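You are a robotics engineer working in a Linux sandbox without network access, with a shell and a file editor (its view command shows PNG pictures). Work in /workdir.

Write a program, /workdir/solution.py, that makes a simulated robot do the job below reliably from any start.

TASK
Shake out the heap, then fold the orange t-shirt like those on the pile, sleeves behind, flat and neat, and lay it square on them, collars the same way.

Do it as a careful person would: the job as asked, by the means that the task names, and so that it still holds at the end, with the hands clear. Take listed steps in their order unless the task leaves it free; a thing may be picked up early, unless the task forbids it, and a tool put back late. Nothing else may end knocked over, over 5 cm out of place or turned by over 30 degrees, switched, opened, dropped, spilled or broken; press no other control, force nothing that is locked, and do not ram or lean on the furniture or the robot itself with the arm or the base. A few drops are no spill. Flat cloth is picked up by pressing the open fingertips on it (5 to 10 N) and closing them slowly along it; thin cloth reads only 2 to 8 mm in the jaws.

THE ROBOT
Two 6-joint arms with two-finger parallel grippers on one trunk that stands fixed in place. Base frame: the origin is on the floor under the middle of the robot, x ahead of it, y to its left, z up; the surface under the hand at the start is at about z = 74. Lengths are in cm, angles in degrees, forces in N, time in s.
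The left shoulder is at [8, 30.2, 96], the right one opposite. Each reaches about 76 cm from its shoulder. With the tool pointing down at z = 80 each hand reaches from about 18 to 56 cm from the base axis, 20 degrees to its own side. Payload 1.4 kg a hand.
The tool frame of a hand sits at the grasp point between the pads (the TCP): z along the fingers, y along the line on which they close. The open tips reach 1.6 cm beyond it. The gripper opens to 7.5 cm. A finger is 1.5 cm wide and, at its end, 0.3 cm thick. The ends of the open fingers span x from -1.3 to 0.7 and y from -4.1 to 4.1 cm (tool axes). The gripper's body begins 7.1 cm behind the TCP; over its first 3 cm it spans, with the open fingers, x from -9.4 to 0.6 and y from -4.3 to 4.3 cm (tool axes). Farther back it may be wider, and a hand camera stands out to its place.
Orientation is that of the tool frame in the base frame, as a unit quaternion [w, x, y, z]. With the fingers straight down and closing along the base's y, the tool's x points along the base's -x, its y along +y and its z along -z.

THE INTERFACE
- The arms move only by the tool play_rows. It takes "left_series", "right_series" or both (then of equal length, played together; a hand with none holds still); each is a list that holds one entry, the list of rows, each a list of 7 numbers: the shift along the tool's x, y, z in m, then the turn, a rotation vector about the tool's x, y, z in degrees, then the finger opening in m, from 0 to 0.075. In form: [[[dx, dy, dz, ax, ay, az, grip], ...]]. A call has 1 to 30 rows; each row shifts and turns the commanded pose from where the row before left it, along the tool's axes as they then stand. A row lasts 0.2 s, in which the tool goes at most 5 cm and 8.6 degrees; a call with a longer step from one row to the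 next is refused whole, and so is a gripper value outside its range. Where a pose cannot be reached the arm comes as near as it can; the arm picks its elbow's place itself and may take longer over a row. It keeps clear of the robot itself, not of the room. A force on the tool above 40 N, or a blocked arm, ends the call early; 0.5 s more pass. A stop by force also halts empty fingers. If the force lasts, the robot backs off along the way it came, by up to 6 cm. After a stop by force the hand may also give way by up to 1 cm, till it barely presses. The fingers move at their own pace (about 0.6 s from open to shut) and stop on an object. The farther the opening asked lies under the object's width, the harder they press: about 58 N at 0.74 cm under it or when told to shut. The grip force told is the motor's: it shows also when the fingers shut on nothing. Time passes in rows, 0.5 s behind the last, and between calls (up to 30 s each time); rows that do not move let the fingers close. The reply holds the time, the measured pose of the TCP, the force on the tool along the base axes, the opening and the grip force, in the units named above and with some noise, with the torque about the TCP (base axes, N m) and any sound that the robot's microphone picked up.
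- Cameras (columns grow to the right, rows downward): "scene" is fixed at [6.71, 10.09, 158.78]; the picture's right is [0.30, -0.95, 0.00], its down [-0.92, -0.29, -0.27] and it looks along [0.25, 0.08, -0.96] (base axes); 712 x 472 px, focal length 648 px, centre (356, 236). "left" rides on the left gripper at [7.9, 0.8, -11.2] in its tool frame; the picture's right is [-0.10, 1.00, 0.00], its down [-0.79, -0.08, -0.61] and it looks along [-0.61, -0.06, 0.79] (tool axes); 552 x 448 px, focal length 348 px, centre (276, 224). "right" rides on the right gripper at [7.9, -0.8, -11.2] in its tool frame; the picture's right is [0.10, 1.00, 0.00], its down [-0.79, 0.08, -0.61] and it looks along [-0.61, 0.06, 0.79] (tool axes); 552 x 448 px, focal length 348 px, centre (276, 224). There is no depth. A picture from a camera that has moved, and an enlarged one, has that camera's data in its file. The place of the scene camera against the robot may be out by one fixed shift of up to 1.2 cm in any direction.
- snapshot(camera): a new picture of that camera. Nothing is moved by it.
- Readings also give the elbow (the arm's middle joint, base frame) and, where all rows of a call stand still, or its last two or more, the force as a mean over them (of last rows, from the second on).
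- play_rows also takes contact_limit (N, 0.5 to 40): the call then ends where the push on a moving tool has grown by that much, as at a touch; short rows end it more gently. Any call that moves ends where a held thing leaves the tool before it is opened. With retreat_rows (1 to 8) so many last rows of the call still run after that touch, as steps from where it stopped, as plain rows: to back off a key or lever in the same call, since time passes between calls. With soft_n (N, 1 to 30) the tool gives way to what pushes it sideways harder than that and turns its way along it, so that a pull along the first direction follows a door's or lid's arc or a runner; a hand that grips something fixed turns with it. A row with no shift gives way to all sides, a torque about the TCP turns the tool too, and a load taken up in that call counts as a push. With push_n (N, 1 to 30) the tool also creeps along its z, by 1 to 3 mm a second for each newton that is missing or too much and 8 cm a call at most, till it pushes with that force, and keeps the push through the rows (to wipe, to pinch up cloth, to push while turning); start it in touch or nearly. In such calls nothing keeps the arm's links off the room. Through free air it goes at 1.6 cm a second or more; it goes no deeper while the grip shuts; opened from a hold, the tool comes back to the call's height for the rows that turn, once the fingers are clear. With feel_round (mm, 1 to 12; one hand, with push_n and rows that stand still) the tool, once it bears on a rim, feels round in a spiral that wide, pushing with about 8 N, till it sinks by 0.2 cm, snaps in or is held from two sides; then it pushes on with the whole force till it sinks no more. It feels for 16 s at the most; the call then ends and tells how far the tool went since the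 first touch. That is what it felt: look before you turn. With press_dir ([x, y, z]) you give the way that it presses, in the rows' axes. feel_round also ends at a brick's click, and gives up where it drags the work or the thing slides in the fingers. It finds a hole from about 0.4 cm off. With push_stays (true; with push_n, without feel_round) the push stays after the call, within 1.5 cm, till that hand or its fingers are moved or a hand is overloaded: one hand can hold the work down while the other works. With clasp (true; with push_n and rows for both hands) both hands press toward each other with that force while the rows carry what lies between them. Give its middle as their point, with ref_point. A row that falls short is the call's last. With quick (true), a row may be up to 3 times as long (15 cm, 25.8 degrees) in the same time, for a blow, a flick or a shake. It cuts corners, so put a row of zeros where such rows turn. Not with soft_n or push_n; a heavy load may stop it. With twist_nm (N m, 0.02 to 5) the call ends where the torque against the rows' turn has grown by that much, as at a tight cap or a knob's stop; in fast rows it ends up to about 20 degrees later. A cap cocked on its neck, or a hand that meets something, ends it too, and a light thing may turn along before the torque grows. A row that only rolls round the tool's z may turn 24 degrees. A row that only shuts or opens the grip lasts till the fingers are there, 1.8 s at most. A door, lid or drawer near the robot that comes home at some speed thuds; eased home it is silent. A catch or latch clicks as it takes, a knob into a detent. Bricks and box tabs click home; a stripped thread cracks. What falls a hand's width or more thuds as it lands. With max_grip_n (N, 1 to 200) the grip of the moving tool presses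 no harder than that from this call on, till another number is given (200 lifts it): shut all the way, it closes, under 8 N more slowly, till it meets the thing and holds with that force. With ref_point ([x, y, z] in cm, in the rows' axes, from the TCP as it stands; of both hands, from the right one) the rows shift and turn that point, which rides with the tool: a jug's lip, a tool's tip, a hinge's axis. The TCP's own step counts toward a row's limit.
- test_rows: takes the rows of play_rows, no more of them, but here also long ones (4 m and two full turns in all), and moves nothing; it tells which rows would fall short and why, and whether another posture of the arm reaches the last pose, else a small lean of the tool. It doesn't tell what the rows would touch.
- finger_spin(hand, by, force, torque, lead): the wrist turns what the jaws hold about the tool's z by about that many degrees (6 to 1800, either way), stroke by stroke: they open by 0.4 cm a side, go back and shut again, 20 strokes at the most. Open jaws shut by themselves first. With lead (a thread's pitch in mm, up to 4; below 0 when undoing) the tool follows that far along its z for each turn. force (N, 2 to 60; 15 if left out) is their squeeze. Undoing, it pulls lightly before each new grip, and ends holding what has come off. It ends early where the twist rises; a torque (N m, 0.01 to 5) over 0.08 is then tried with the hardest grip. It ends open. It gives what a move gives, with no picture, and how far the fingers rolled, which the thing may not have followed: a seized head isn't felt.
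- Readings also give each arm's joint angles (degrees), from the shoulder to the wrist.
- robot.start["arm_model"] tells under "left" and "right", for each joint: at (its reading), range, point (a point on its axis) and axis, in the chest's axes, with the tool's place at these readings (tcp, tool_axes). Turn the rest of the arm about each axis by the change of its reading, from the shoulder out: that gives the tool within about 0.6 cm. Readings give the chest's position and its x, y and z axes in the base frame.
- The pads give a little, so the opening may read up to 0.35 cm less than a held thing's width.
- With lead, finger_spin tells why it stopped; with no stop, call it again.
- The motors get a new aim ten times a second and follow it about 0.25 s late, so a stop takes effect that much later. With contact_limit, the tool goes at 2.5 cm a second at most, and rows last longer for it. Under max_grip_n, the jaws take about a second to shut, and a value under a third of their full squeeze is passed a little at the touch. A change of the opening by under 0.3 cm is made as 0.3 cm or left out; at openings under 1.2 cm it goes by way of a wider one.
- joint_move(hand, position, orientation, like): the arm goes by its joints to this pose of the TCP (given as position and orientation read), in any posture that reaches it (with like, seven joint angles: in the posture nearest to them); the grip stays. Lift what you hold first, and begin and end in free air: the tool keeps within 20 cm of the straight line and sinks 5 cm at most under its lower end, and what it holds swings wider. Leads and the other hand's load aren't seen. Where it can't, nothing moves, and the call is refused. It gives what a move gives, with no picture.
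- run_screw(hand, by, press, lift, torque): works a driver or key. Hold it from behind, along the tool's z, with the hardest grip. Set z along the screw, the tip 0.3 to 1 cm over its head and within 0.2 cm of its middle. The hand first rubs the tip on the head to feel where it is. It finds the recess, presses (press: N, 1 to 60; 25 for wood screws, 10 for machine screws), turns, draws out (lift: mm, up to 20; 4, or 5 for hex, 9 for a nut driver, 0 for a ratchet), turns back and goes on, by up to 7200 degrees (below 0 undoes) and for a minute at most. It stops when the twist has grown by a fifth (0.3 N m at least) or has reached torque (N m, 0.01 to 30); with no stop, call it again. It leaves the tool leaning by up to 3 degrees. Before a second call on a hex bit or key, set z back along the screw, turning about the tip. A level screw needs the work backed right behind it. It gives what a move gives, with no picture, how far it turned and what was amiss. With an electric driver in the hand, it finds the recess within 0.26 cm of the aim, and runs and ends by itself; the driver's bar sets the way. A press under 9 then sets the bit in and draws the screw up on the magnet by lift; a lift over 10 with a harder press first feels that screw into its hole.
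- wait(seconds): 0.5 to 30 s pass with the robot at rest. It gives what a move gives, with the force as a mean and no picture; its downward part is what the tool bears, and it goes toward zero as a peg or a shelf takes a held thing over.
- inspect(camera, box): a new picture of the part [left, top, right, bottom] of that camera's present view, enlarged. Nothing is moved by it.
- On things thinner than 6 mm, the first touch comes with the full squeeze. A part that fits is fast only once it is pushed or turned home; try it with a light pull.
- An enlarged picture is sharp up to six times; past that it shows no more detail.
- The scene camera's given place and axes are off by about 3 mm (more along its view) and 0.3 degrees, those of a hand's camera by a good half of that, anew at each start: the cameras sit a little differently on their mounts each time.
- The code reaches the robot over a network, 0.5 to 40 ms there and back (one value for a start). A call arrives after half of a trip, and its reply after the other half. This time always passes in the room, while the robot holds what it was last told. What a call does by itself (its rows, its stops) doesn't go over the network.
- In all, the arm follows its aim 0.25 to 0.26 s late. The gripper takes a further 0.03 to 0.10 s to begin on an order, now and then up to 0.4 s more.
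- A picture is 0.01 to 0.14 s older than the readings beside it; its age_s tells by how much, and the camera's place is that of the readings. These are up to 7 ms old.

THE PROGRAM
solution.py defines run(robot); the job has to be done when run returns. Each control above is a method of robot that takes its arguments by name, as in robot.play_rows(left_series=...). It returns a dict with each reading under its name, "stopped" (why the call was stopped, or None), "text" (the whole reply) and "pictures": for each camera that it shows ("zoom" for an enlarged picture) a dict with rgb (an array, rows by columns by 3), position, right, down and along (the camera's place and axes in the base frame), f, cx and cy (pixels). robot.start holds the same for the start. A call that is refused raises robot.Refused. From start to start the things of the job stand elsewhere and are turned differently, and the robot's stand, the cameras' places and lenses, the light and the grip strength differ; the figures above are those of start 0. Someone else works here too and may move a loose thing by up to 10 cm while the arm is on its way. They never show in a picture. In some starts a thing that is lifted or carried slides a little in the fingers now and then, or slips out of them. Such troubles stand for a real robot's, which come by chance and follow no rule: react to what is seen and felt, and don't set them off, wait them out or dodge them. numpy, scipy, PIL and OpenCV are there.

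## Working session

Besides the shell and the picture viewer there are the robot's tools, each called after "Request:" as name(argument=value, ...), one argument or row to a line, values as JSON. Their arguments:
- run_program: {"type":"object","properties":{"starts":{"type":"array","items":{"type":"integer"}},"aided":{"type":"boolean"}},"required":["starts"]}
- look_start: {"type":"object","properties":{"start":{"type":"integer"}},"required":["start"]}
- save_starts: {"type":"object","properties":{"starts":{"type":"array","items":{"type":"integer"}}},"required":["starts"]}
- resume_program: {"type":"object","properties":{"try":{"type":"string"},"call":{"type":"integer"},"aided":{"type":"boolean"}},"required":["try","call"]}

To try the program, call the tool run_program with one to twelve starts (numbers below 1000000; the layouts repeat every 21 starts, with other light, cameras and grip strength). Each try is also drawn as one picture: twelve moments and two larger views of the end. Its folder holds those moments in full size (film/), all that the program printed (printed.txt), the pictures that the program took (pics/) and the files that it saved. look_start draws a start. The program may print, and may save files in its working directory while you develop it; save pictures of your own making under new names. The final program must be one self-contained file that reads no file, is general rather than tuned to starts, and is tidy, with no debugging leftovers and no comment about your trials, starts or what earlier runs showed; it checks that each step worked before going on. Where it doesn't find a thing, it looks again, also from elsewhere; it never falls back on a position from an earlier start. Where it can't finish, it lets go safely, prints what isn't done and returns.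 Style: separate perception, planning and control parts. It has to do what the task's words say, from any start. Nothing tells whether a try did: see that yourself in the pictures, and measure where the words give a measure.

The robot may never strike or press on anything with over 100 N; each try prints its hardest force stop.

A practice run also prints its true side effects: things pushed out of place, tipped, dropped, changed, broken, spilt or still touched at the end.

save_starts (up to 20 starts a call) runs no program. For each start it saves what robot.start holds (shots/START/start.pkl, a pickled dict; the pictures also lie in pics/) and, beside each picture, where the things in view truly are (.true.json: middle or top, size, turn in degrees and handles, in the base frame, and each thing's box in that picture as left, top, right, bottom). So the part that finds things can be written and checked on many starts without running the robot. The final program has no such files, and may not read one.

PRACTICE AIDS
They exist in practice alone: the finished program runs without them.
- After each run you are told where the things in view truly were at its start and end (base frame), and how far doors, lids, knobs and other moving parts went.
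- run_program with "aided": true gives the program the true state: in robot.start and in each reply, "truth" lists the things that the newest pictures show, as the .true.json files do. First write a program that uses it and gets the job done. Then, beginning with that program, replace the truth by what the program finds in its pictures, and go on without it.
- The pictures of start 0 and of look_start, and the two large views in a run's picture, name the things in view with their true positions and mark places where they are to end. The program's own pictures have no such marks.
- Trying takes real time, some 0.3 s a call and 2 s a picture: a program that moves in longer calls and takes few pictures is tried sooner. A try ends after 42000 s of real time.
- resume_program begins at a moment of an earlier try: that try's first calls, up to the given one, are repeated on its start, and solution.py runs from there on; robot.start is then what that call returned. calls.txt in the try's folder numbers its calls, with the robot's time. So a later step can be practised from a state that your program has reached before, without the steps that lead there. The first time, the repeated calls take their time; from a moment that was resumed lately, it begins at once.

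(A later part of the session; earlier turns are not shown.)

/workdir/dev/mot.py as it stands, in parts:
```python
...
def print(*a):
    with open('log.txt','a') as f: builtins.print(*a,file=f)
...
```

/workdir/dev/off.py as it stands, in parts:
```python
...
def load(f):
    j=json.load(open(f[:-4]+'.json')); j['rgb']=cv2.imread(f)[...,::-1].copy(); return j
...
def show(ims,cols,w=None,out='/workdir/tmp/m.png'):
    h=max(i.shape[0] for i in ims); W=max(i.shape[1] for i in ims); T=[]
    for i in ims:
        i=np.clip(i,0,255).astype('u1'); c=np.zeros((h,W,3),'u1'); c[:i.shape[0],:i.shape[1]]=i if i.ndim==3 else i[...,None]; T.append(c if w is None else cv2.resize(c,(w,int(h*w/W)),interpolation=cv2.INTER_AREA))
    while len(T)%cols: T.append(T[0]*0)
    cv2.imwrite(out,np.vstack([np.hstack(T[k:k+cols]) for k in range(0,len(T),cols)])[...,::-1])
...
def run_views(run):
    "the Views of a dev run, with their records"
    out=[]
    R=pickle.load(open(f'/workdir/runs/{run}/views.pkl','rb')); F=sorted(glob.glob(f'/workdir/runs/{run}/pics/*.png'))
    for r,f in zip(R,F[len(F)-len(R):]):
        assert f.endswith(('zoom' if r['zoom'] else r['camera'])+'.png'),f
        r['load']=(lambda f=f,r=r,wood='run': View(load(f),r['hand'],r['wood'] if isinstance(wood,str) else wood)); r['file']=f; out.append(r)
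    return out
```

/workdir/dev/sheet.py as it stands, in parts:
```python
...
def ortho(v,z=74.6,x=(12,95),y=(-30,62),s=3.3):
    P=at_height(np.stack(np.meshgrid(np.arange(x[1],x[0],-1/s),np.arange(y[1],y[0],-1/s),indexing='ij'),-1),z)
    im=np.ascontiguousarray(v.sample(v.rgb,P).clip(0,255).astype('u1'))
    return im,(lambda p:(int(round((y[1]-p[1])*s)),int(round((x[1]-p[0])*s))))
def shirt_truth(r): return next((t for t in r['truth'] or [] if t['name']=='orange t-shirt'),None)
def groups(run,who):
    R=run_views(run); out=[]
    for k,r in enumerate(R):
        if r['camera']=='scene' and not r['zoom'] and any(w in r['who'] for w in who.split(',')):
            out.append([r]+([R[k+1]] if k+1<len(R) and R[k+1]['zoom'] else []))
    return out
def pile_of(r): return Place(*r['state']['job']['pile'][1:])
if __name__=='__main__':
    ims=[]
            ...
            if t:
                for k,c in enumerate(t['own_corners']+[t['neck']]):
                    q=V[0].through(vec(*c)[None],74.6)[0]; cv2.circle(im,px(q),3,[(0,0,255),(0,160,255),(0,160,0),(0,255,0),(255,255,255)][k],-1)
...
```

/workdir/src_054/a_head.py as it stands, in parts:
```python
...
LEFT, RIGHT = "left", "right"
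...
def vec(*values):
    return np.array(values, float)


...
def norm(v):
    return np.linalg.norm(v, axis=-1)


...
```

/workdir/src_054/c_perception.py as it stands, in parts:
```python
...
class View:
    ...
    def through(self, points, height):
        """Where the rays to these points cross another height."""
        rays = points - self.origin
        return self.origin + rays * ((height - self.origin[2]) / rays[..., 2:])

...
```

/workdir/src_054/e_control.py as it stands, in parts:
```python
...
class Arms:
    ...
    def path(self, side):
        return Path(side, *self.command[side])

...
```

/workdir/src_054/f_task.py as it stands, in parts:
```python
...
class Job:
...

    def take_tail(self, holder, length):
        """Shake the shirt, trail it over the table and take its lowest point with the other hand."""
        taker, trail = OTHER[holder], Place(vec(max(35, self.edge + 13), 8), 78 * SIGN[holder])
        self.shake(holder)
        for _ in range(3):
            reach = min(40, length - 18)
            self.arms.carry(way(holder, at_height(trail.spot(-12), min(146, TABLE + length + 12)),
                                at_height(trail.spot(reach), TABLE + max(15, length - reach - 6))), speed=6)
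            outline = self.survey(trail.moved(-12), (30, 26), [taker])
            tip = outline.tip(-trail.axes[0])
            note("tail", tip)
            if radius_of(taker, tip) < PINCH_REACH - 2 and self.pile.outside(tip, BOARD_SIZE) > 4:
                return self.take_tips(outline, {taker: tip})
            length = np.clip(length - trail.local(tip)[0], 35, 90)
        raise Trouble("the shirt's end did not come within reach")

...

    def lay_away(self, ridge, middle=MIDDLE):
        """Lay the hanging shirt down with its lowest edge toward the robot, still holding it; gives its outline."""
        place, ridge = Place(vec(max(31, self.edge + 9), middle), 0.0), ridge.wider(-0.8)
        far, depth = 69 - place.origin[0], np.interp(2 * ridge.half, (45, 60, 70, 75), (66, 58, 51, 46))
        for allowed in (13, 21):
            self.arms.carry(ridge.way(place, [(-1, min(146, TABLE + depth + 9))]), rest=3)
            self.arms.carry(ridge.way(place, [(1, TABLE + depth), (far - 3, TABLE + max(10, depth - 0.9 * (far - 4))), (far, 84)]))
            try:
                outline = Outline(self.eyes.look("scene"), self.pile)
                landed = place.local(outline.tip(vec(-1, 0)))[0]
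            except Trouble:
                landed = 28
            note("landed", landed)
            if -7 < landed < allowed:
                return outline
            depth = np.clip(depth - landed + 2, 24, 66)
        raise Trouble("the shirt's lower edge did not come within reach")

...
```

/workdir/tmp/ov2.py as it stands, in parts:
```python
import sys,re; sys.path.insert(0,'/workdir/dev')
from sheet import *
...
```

View /workdir/tmp/m.png

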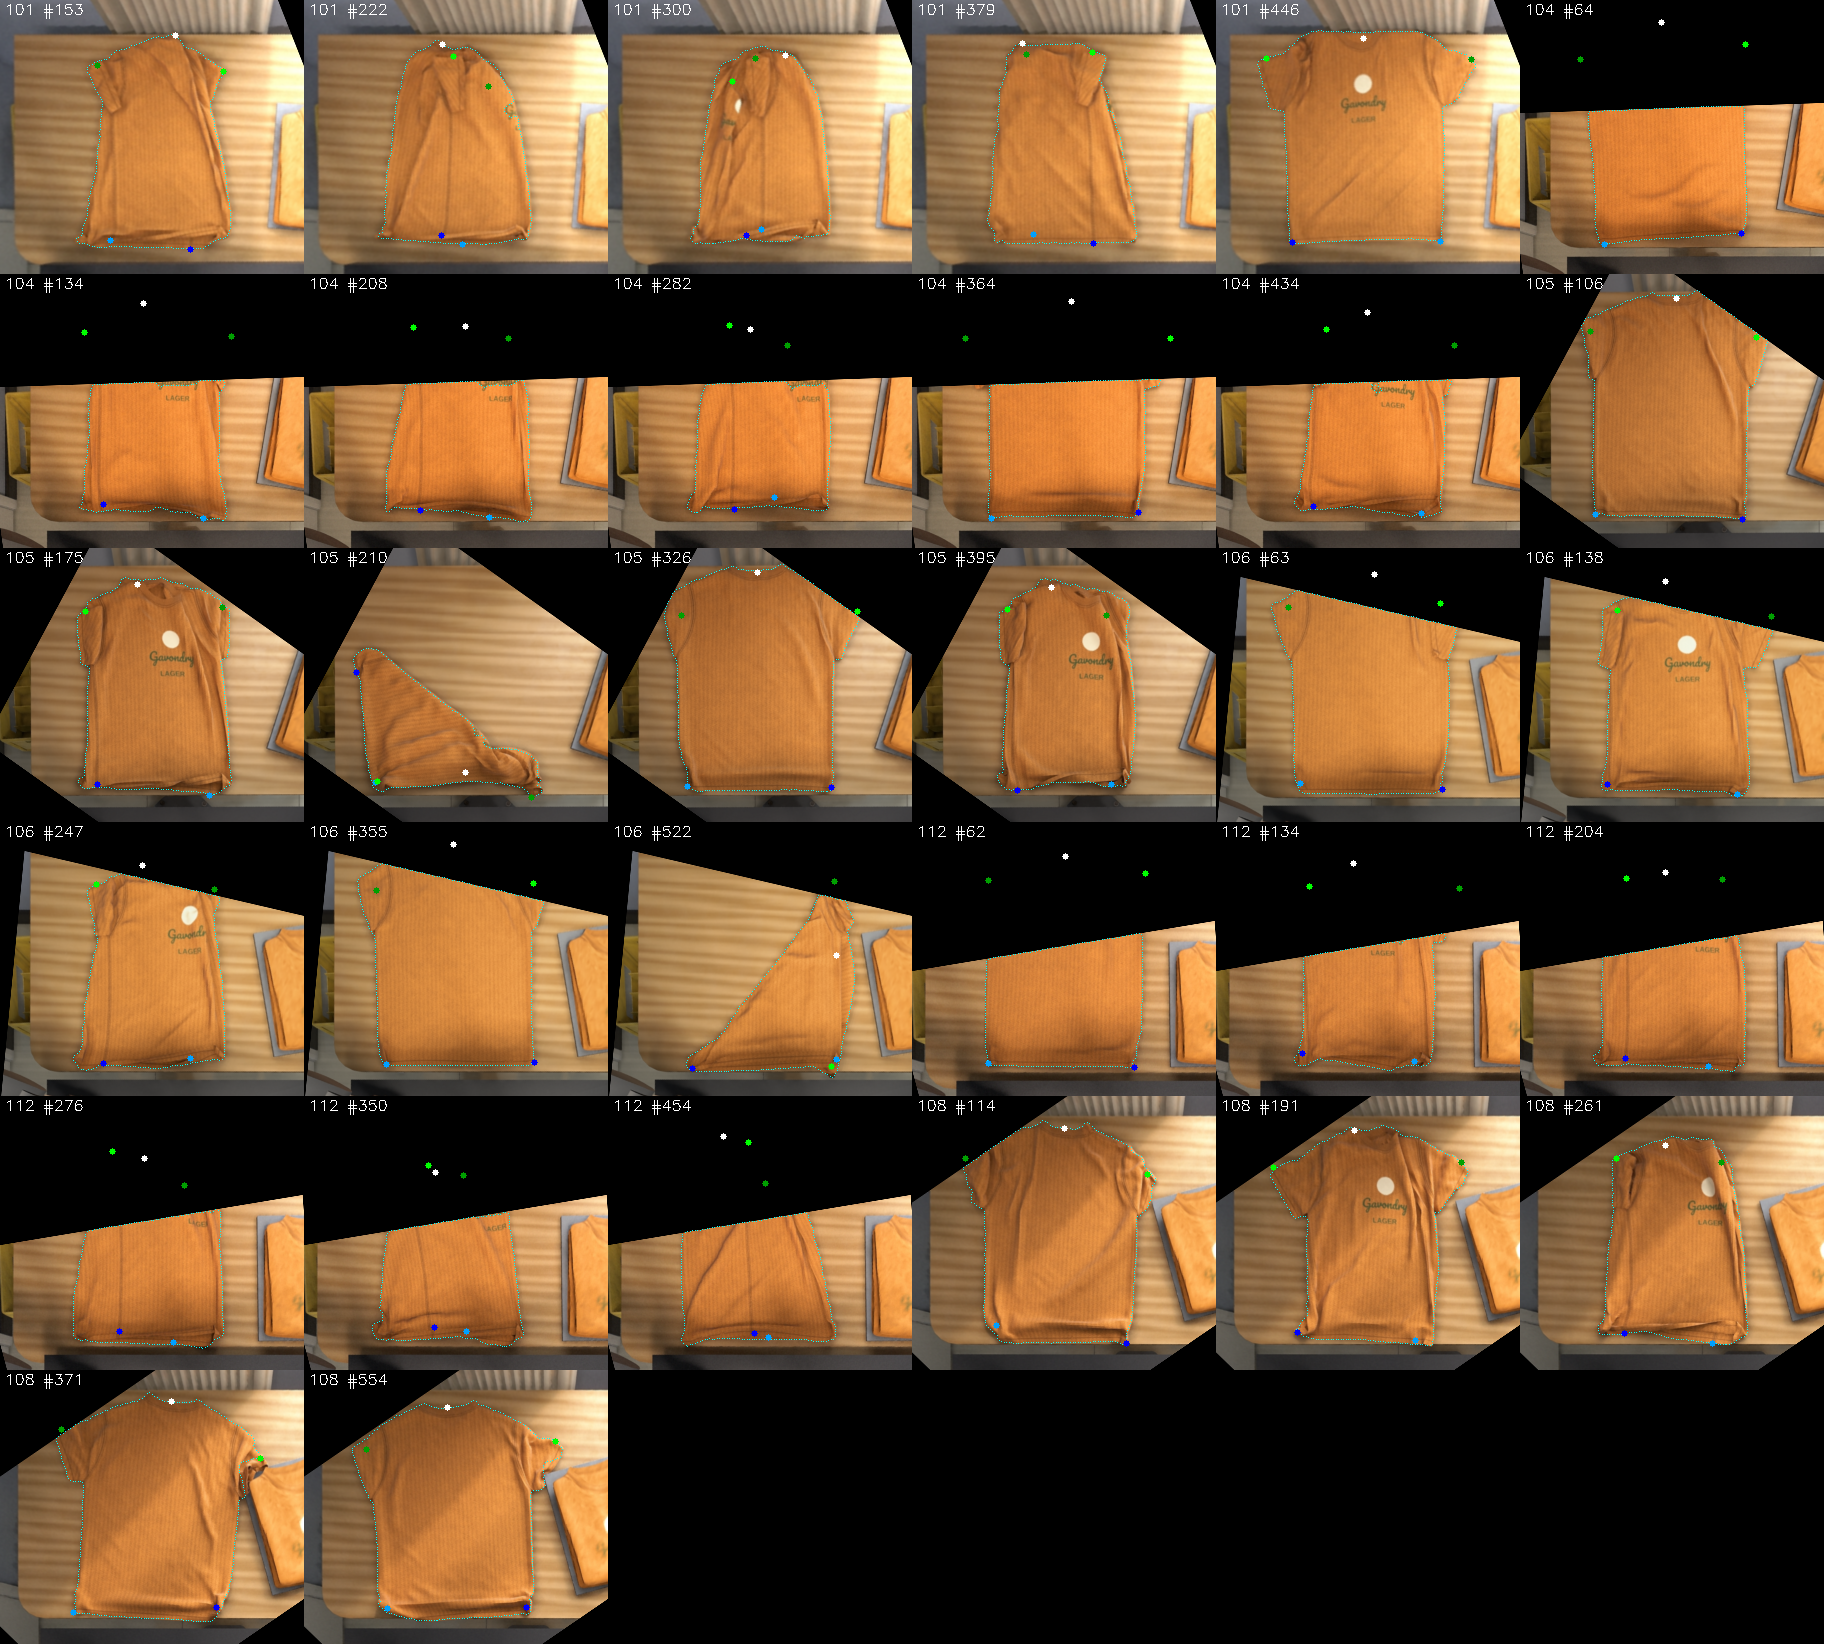

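```bash
cd /workdir; cat > tmp/held.py <<'EOF'
import sys; sys.path.insert(0,'/workdir/dev')
from sheet import *
N=['Ha','Hb','Sb','Sa','N']
def ident(r,side):
    t=shirt_truth(r)
    if not t: return '?'
    p,R=r['poses'][side]; tip=p+1.6*R[:,2]
    d=[norm(vec(*c)-tip) for c in t['own_corners']+[t['neck']]]; k=int(np.argmin(d))
    if r['state']['command'][side][2]>0: return '-'
    return f'{N[k]}{d[k]:.0f}'
def seq(run):
    out=[]; R=pickle.load(open(f'/workdir/runs/{run}/views.pkl','rb'))
    for r in R:
        if r['camera']!='scene' or r['zoom']: continue
        w=r['who']
        if 'lay_away' in w: s=f"({ident(r,LEFT)},{ident(r,RIGHT)})"
        elif 'take_tail' in w: s=f"[{ident(r,LEFT)},{ident(r,RIGHT)}]"
        elif 'spread' in w and 'survey' in w:
            t=shirt_truth(r); s=('UP' if t['own_corners'][0][1]>t['own_corners'][1][1] else 'DOWN')+f"{t['lies_open']:.2f}\n       " if t else 'F?'
        else: continue
        if not out or re.sub(r'\d','',out[-1])!=re.sub(r'\d','',s) or 1 and abs(r['call']-last)>4: out.append(s)
        last=r['call']
    return out
import re
if __name__=='__main__':
  for d in sorted(sum((glob.glob(f'/workdir/runs/{p}_start*') for p in sys.argv[1:]),[]),key=lambda d:int(d.split('start')[1])):
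    run=d.split('/')[-1]; print(run[9:],' '.join(seq(run)))
EOF
python3 tmp/held.py 052 054
```

```text
88 [-,Ha8] [Sb2,-] (Sb2,Ha9) (Sb2,Sa8) DOWN0.76
        [Ha2,-] (Ha1,Sb2) (Sa5,Sb2) UP0.86
        [Ha1,-] (Ha2,Sb1) (Sa2,Sb1) UP0.92
       
89 [-,Sa13] [Hb2,-] (Hb2,Sa3) (Sb1,Sa2) DOWN0.86
        [Ha2,-] (Ha2,N8) (Ha2,Sb3) (Sa7,Sb3) [Ha4,-] (Ha4,Sb1) (Sa0,Sb1) UP0.86
       
90 [-,Sb7] [Ha1,-] (Ha2,Sb4) (Sa3,Sb4) UP0.85
       
91 [-,Sa15] [Hb10,-] (Hb8,Sa2) (Sb1,Sa1) DOWN0.89
        [Ha1,-] (Ha1,N1) (Hb1,N2) (Ha2,N2) [Hb3,-] (Hb3,N3) (Ha3,N2) (Hb3,N2) [Ha6,-]
92 [-,Sa15] [Hb4,-] (Hb3,Sa1) (Sb1,Sa1) DOWN0.92
        [Ha2,-] (Ha2,N2) (Hb2,N2) (Ha1,N2) [Hb3,-] (Hb4,N5) (Sb3,N10) (Sb3,Ha16) (Sb2,Sa2)
93 [-,N8] [Ha9,-] (Ha8,Sb2) (Sa2,Sb2) UP0.88
       
94 [-,Sa10] [Ha1,-] (Ha1,N4) (Ha1,Sb0) (Sa2,Sb0) UP0.89
       
95 [-,N23] [Hb4,-] (Hb4,Sa1) (Sb3,Sa1) DOWN0.85
        [Ha1,-] (Ha0,Sb2) (Sa1,Sb3) UP0.92
       
97 [-,Sb9] [Ha13,-] (Ha7,Sb3) (Hb2,Sb3) (Hb2,Sa4) (Sb1,Sa3) DOWN0.93
        [Ha2,-] (Ha2,N7) (Ha2,Sb3) (Sa6,Sb3) UP0.89
       
98 [-,Sa13] [Hb7,-] (Hb8,Sa9) (Hb7,Sb1) (Hb7,Sa3) (Sb1,Sa3) DOWN0.88
        [Ha2,-] (Ha2,N2) (Hb1,N2) (Ha3,N2) [Hb2,-] (Hb2,Sa7) [Hb2,-] (Hb2,Sa8)
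99 [-,Ha8] [Sb1,-] (Sb1,Sa4) (Ha1,Sa3) (Ha1,Sb1) (Sa4,Sb1) [Ha2,-] (Ha2,Sb4) (Sa1,Sb4) (Ha3,Sb4) [Sa2,-] (Sa2,Hb8) (Ha1,Hb10) (Ha1,N6)
100 [-,Sa13] [Ha19,-] (Ha11,N8) (Ha8,Sb3) (Sa2,Sb3) UP0.86
       
101 [-,Sa14] [Sb1,-] (Sb1,Sa1) (Hb11,Sa1) (Ha1,Sa1) [Hb0,-] (Hb0,N6) (Ha4,N7) (Hb8,N7) DOWN0.67
        [Ha10,-] (Ha10,N6) (Hb8,N6) (Ha8,N5) UP0.63
        [Hb17,-] (Hb9,N6) (Ha9,N7) (Hb18,N7) (Hb7,N7) (Ha15,N7) UP0.57
        [Hb18,-] (Hb10,N6) (Ha8,N6) (Hb7,N6) DOWN0.63
        [Ha11,-] (Ha9,N8) (Ha9,Sb2) (Sa1,Sb2) UP0.93
       
102 [-,Sa14] [Sb1,-] (Sb1,Sa1) (Hb9,Sa2) (Ha1,Sa2) (Ha1,Sb4) (Sa8,Sb4) UP0.86
        [-,Sb2] [Sa1,-] (Sa1,Hb9) (Sa1,Ha1) (Sb1,Ha1) (Sa6,Ha1) (Sa10,Sb5) UP0.90
        [Sa18,-] [-,Ha2] (Sb7,Ha2) (Sb9,Sa2) (Sb12,Ha4) DOWN0.82
        [Ha1,-] (Ha1,N1) (Hb2,N1) (Ha5,N1) UP0.67
        [Ha5,-] (Ha6,Sb2) (Hb6,Sb2) (Hb6,Sa1) (Sb5,Sa1) (Hb10,Sa1) [-,Sb0] (Ha4,Sb0)
103 [-,Sb7] [Ha1,-] [Ha1,-] (Ha1,N3) (Hb1,N3) (Hb1,Sa3) (Sb9,Sa3) (Hb10,Sa2) (Ha10,Sa2) [-,Sb2] (Ha1,Sb2) (Sa9,Sb1) UP0.92
       
104 [-,Ha8] [Hb4,-] (Hb4,Sa4) (Sb1,Sa5) DOWN0.90
        [Ha1,-] (Ha1,N2) (Hb1,N3) (Ha2,N3) UP0.74
        [Ha7,-] (Ha8,Sb8) (Ha8,N8) (Hb7,Sb7) (Hb7,N10) (Ha8,N7) UP0.65
        [Ha9,-] (Ha10,N8) (Hb8,Sb7) (Hb10,N7) (Ha10,Sb8) (Ha9,N9) (Ha10,Sb4) (Ha9,N8) UP0.61
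        [Hb19,-] (Hb12,Sb7) (Ha9,N9) (Ha9,Sa1) (Sb4,Sa1) DOWN0.94
        [Ha3,-] (Ha3,N3) (Hb1,N2) (Ha3,N2) UP0.71
       
105 [-,Ha8] [Sb2,-] (Sb2,Sa2) (Ha1,Sa2) (Ha1,Sb3) (Ha1,N8) (Sb7,Sa12) DOWN0.90
        [Ha2,-] (Ha2,N0) (Hb2,N0) (Ha2,N0) UP0.76
        [Ha6,-] (Ha7,Sb5) UP0.38
        [Sb4,-] (Sb4,Ha2) (Sa1,Ha1) (Sb2,Ha1) (Sb2,Sa3) [Hb7,-] (Hb6,Sa1) (Sb3,Sa1) DOWN0.90
        [Ha1,-] (Ha2,N4) (Hb1,N4) (Ha3,N4) UP0.66
        [Ha6,-] (Ha5,Sb4) (Sa2,Sb4) (Ha10,Sb4) (Sa11,Hb1) (Ha10,Sb9) [Hb1,-] (Hb1,N8) (Hb2,Sa4) (Hb1,Sb7)
106 [-,Ha5] [Sb2,-] (Sb3,Ha8) (Sb3,Sa5) DOWN0.90
        [Ha1,-] (Ha1,N2) (Hb1,N2) (Ha1,N2) UP0.78
        [Ha1,-] (Ha1,Sb7) (Hb2,Sb7) (Hb2,N8) [Ha6,-] (Ha7,N4) (Hb6,N5) (Ha8,N4) UP0.68
        [Ha8,-] (Ha8,Sb9) (Hb7,Sb7) (Ha8,Sb9) (Ha8,Sa2) (Sb2,Sa2) DOWN0.92
        [Ha1,-] (Ha1,N3) (Hb2,N3) (Ha2,N3) [Ha4,-] (Ha3,N2) (Hb4,N2) (Ha8,N2) [Ha10,-] (Ha10,Sb1) (Sa2,Sb2) (Ha1,Sb2) UP0.44
        [-,Hb9] [Sa15,-]
107 [-,Ha18] [Sb4,-] (Sb5,Ha9) (Sb5,Sa7) DOWN0.92
        [Ha2,-] (Ha2,N3) (Hb3,N3) (Ha2,N3) UP0.74
        [Ha1,-] (Ha1,Sb8) (Sa2,Sb8) (Ha10,Sb9) (Sa10,Hb0) (Ha15,Sb10) [Hb1,-] (Hb1,N1) (Ha3,N1) (Hb3,N1) DOWN0.72
        [Ha6,-] (Ha5,N2) (Hb6,N2) (Ha9,N2) UP0.66
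        [Hb11,-] (Hb9,N4) (Hb13,Sa1) (Sb7,Sa1) (Hb12,Sa1) (Ha11,Sb1) [Sa2,-] (Sa3,Sb1) UP0.91
       
108 [-,Sb7] [Sa9,-] (Sa7,Hb3) (Sa8,Sb7) (Sa4,Hb10) (Sb2,Hb10) (Sb2,Sa1) DOWN0.88
        [Ha2,-] (Ha3,N5) (Hb2,N6) (Ha1,N6) UP0.77
        [Ha2,-] (Ha3,N8) (Hb7,N7) (Ha7,N8) UP0.67
        [Ha8,-] (Ha8,Sb3) (Hb8,Sb4) (Ha9,Sb3) (Ha9,Sa1) (Sb4,Sa1) DOWN0.93
        [Ha1,-] (Ha1,Sb4) (Sa2,Sb4) (Ha1,Sb4) (Ha0,Sa1) (Ha1,Sb2) [Sa14,-] (N12,Hb1) (Sa15,Hb1) (N11,Ha1) (Sb2,Ha1) (Sb2,Sa2) DOWN0.90
        [Ha1,-] (Ha1,N2)
109 [-,Ha11] [Sb5,-] (Sb4,Sa2) DOWN0.58
        [Ha7,-] (Ha6,Sb5) (Sa2,Sb5) UP0.92
       
110 [-,Sa11] [Sb1,-] (Sb1,Ha8) (Sb1,Hb1) (Sa1,Hb1) (Sb6,Hb1) UP0.80
        [Ha3,-] (Ha3,N3) (Hb3,N3) (Ha3,N3) UP0.81
        [-,Sb10] [Sa1,-] (Sa1,Sb5) [-,Hb17] [Sa3,-] (Sa3,Hb6) (Sa3,Ha1) (Sb2,Ha1) (Sa4,Ha1) (Sa4,Sb3) UP0.86
        [Ha0,-] (Ha0,Sb5) (Sa1,Sb5) UP0.81
        [Ha2,-] (Ha2,Sb6) (Sa1,Sb6) (Ha2,Sb6) (Ha1,Sa2) (Ha1,Sb2) [Sa7,-]
111 [-,Sb8] [Ha1,-] (Ha2,N11) (Hb2,N9) (Hb2,Sa2) (Sb1,Sa2) DOWN0.94
        [Ha4,-] (Ha3,N3) (Hb3,N2) (Ha2,N2) UP0.79
        [Ha5,-] (Ha6,Sb7) (Hb4,Sb7) (Ha4,Sb6) (Ha6,Sa1) (Ha6,Sb3) [Sa2,-] (Sa3,Hb2) (Sa3,Sb7) UP0.86
       
112 [-,Sa10] [Hb4,-] (Hb4,Sa6) (Sb2,Sa6) DOWN0.89
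        [Ha2,-] (Ha3,N3) (Hb1,N3) (Ha2,N3) UP0.72
        [Ha2,-] (Ha2,N4) (Hb3,N5) (Ha8,N4) UP0.69
        [Ha8,-] (Ha7,N6) (Hb7,N6) (Ha9,N6) UP0.67
        [Ha12,-] (Ha9,N12) (Hb7,N6) (Ha10,N13) UP0.59
        [Ha18,-] (Ha10,Sb3) (Hb8,Sb3) (Sa15,Sb3) (Ha7,Sb2) [-,Hb20] (N8,Hb16) UP0.65
       
```

```bash
cd /workdir; cat > tmp/heldsheet.py <<'EOF'
"python3 tmp/heldsheet.py REGEX RUNPREFIX... : last lay_away top views whose hold matches"
import sys; sys.path.insert(0,'/workdir/dev'); sys.path.insert(0,'/workdir/tmp')
from held import *
def lays(prefixes,who='lay_away'):
  for d in sorted(sum((glob.glob(f'/workdir/runs/{p}_start*') for p in prefixes),[]),key=lambda d:int(d.split('start')[1])):
    run=d.split('/')[-1]; G=groups(run,who)
    for k,g in enumerate(G):
        if k+1<len(G) and G[k+1][0]['call']-g[0]['call']<=4 and who=='lay_away': continue
        yield run,g,f"{ident(g[0],LEFT)},{ident(g[0],RIGHT)}"
def draw(run,g,s,sc=3.0):
    V=[r['load']() for r in g]; im,px=ortho(V[0],x=(14,80),y=(-30,58),s=sc); t=shirt_truth(g[0])
    if t:
        for k,c in enumerate(t['own_corners']+[t['neck']]):
            q=V[0].through(vec(*c)[None],74.6)[0]; cv2.circle(im,px(q),3,[(0,0,255),(0,160,255),(0,160,0),(0,255,0),(255,255,255)][k],-1)
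    span=norm(g[0]['poses'][LEFT][0]-g[0]['poses'][RIGHT][0])
    cv2.putText(im,run.split('start')[1]+' #%d %s %.0f'%(g[0]['call'],s,span),(2,12),0,.42,(255,255,255),1); return im,px,V
if __name__=='__main__':
    L=[x for x in lays(sys.argv[2:]) if re.fullmatch(sys.argv[1],x[2])]; print(len(L)); L=L[::1+len(L)//43]
    show([draw(*x)[0] for x in L],7)
EOF
rm -f tmp/m.png; python3 tmp/heldsheet.py 'H[ab][0-6],N\d+' 052 054
```

```text
74
```

View /workdir/tmp/m.png

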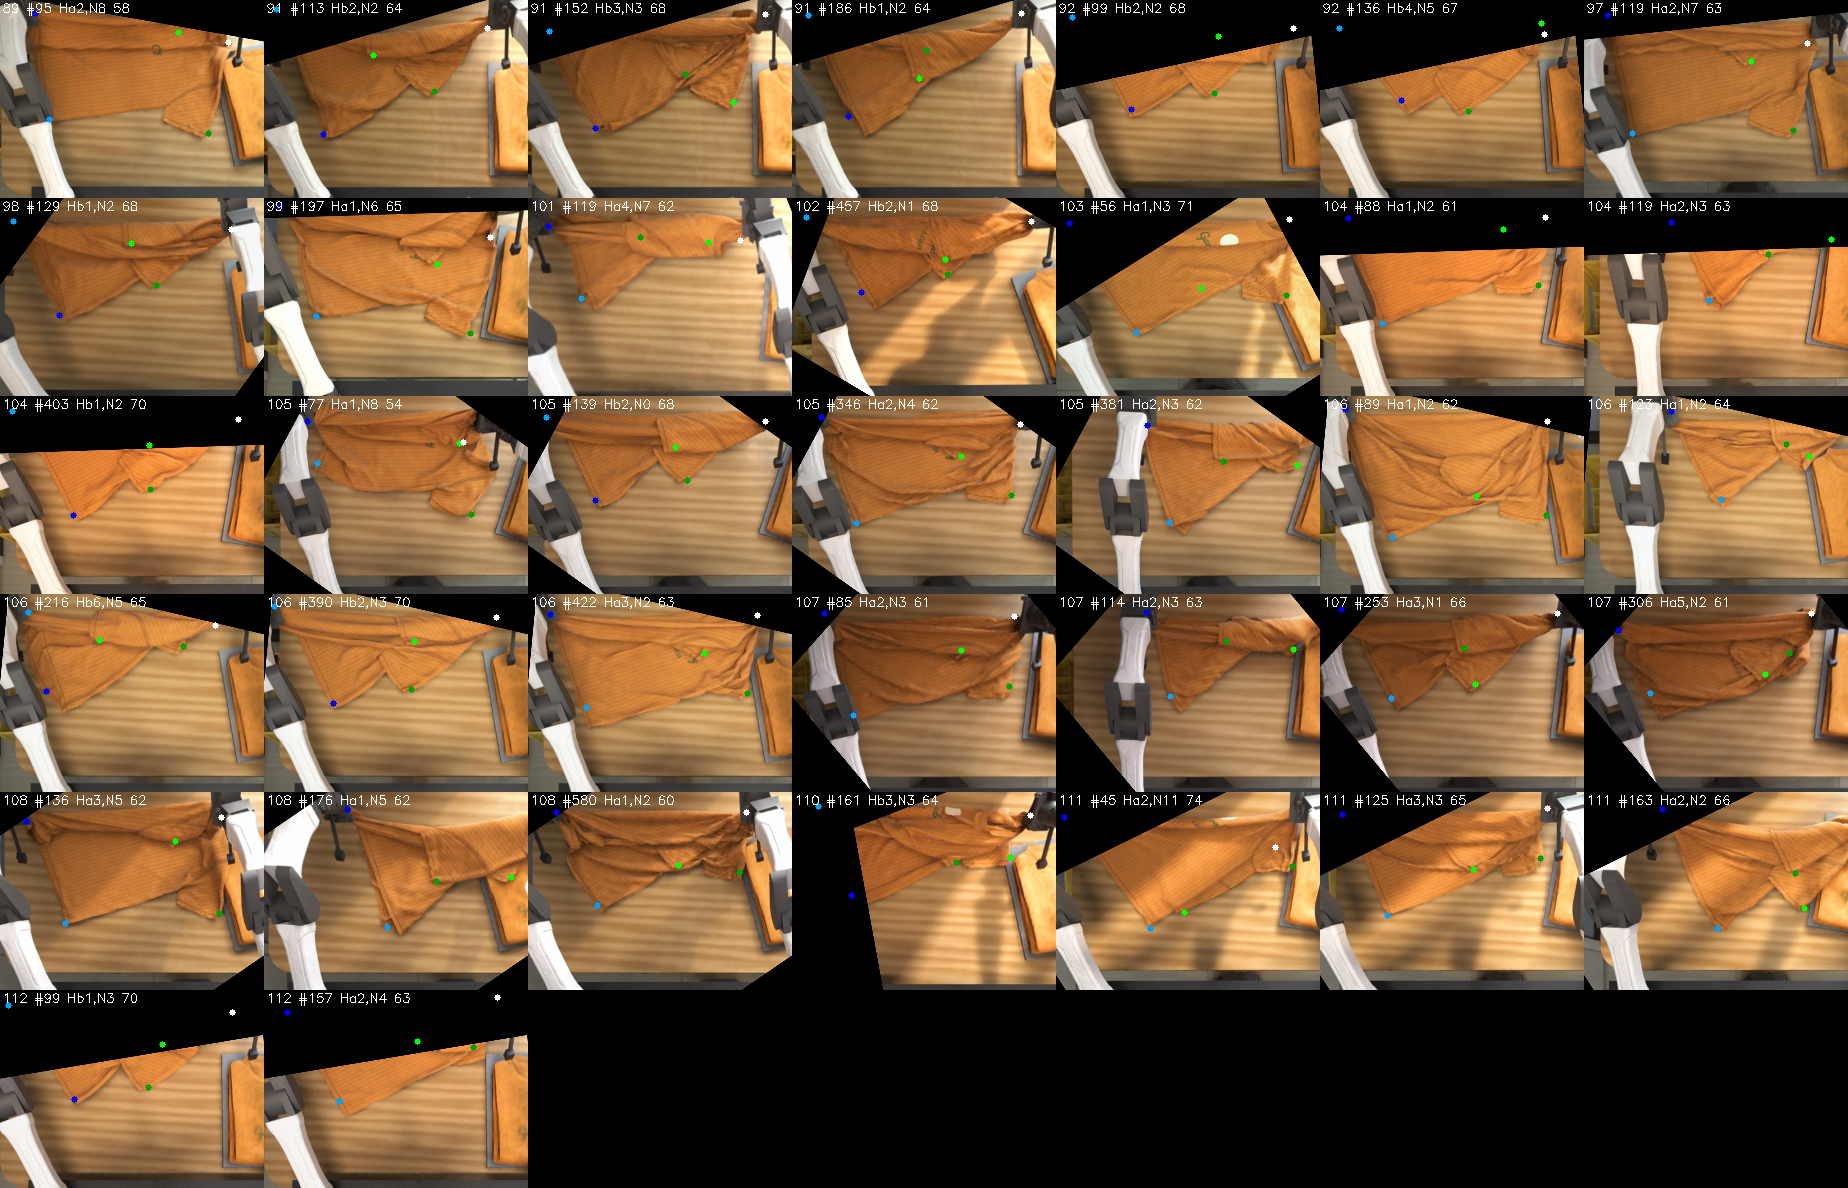

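```bash
cd /workdir; rm -f tmp/m.png; python3 tmp/heldsheet.py 'Ha\d+,Sb\d+|Hb\d+,Sa\d+' 052 054; cp tmp/m.png tmp/m1.png; python3 tmp/heldsheet.py 'Sb\d+,Ha\d+|Sa\d+,Hb\d+|Sa\d+,Ha\d+|Sb\d+,Hb\d+' 052 054; cp tmp/m.png tmp/m2.png;  python3 tmp/heldsheet.py 'S.\d+,S.\d+' 052 054
```

```text
69
30
59
```

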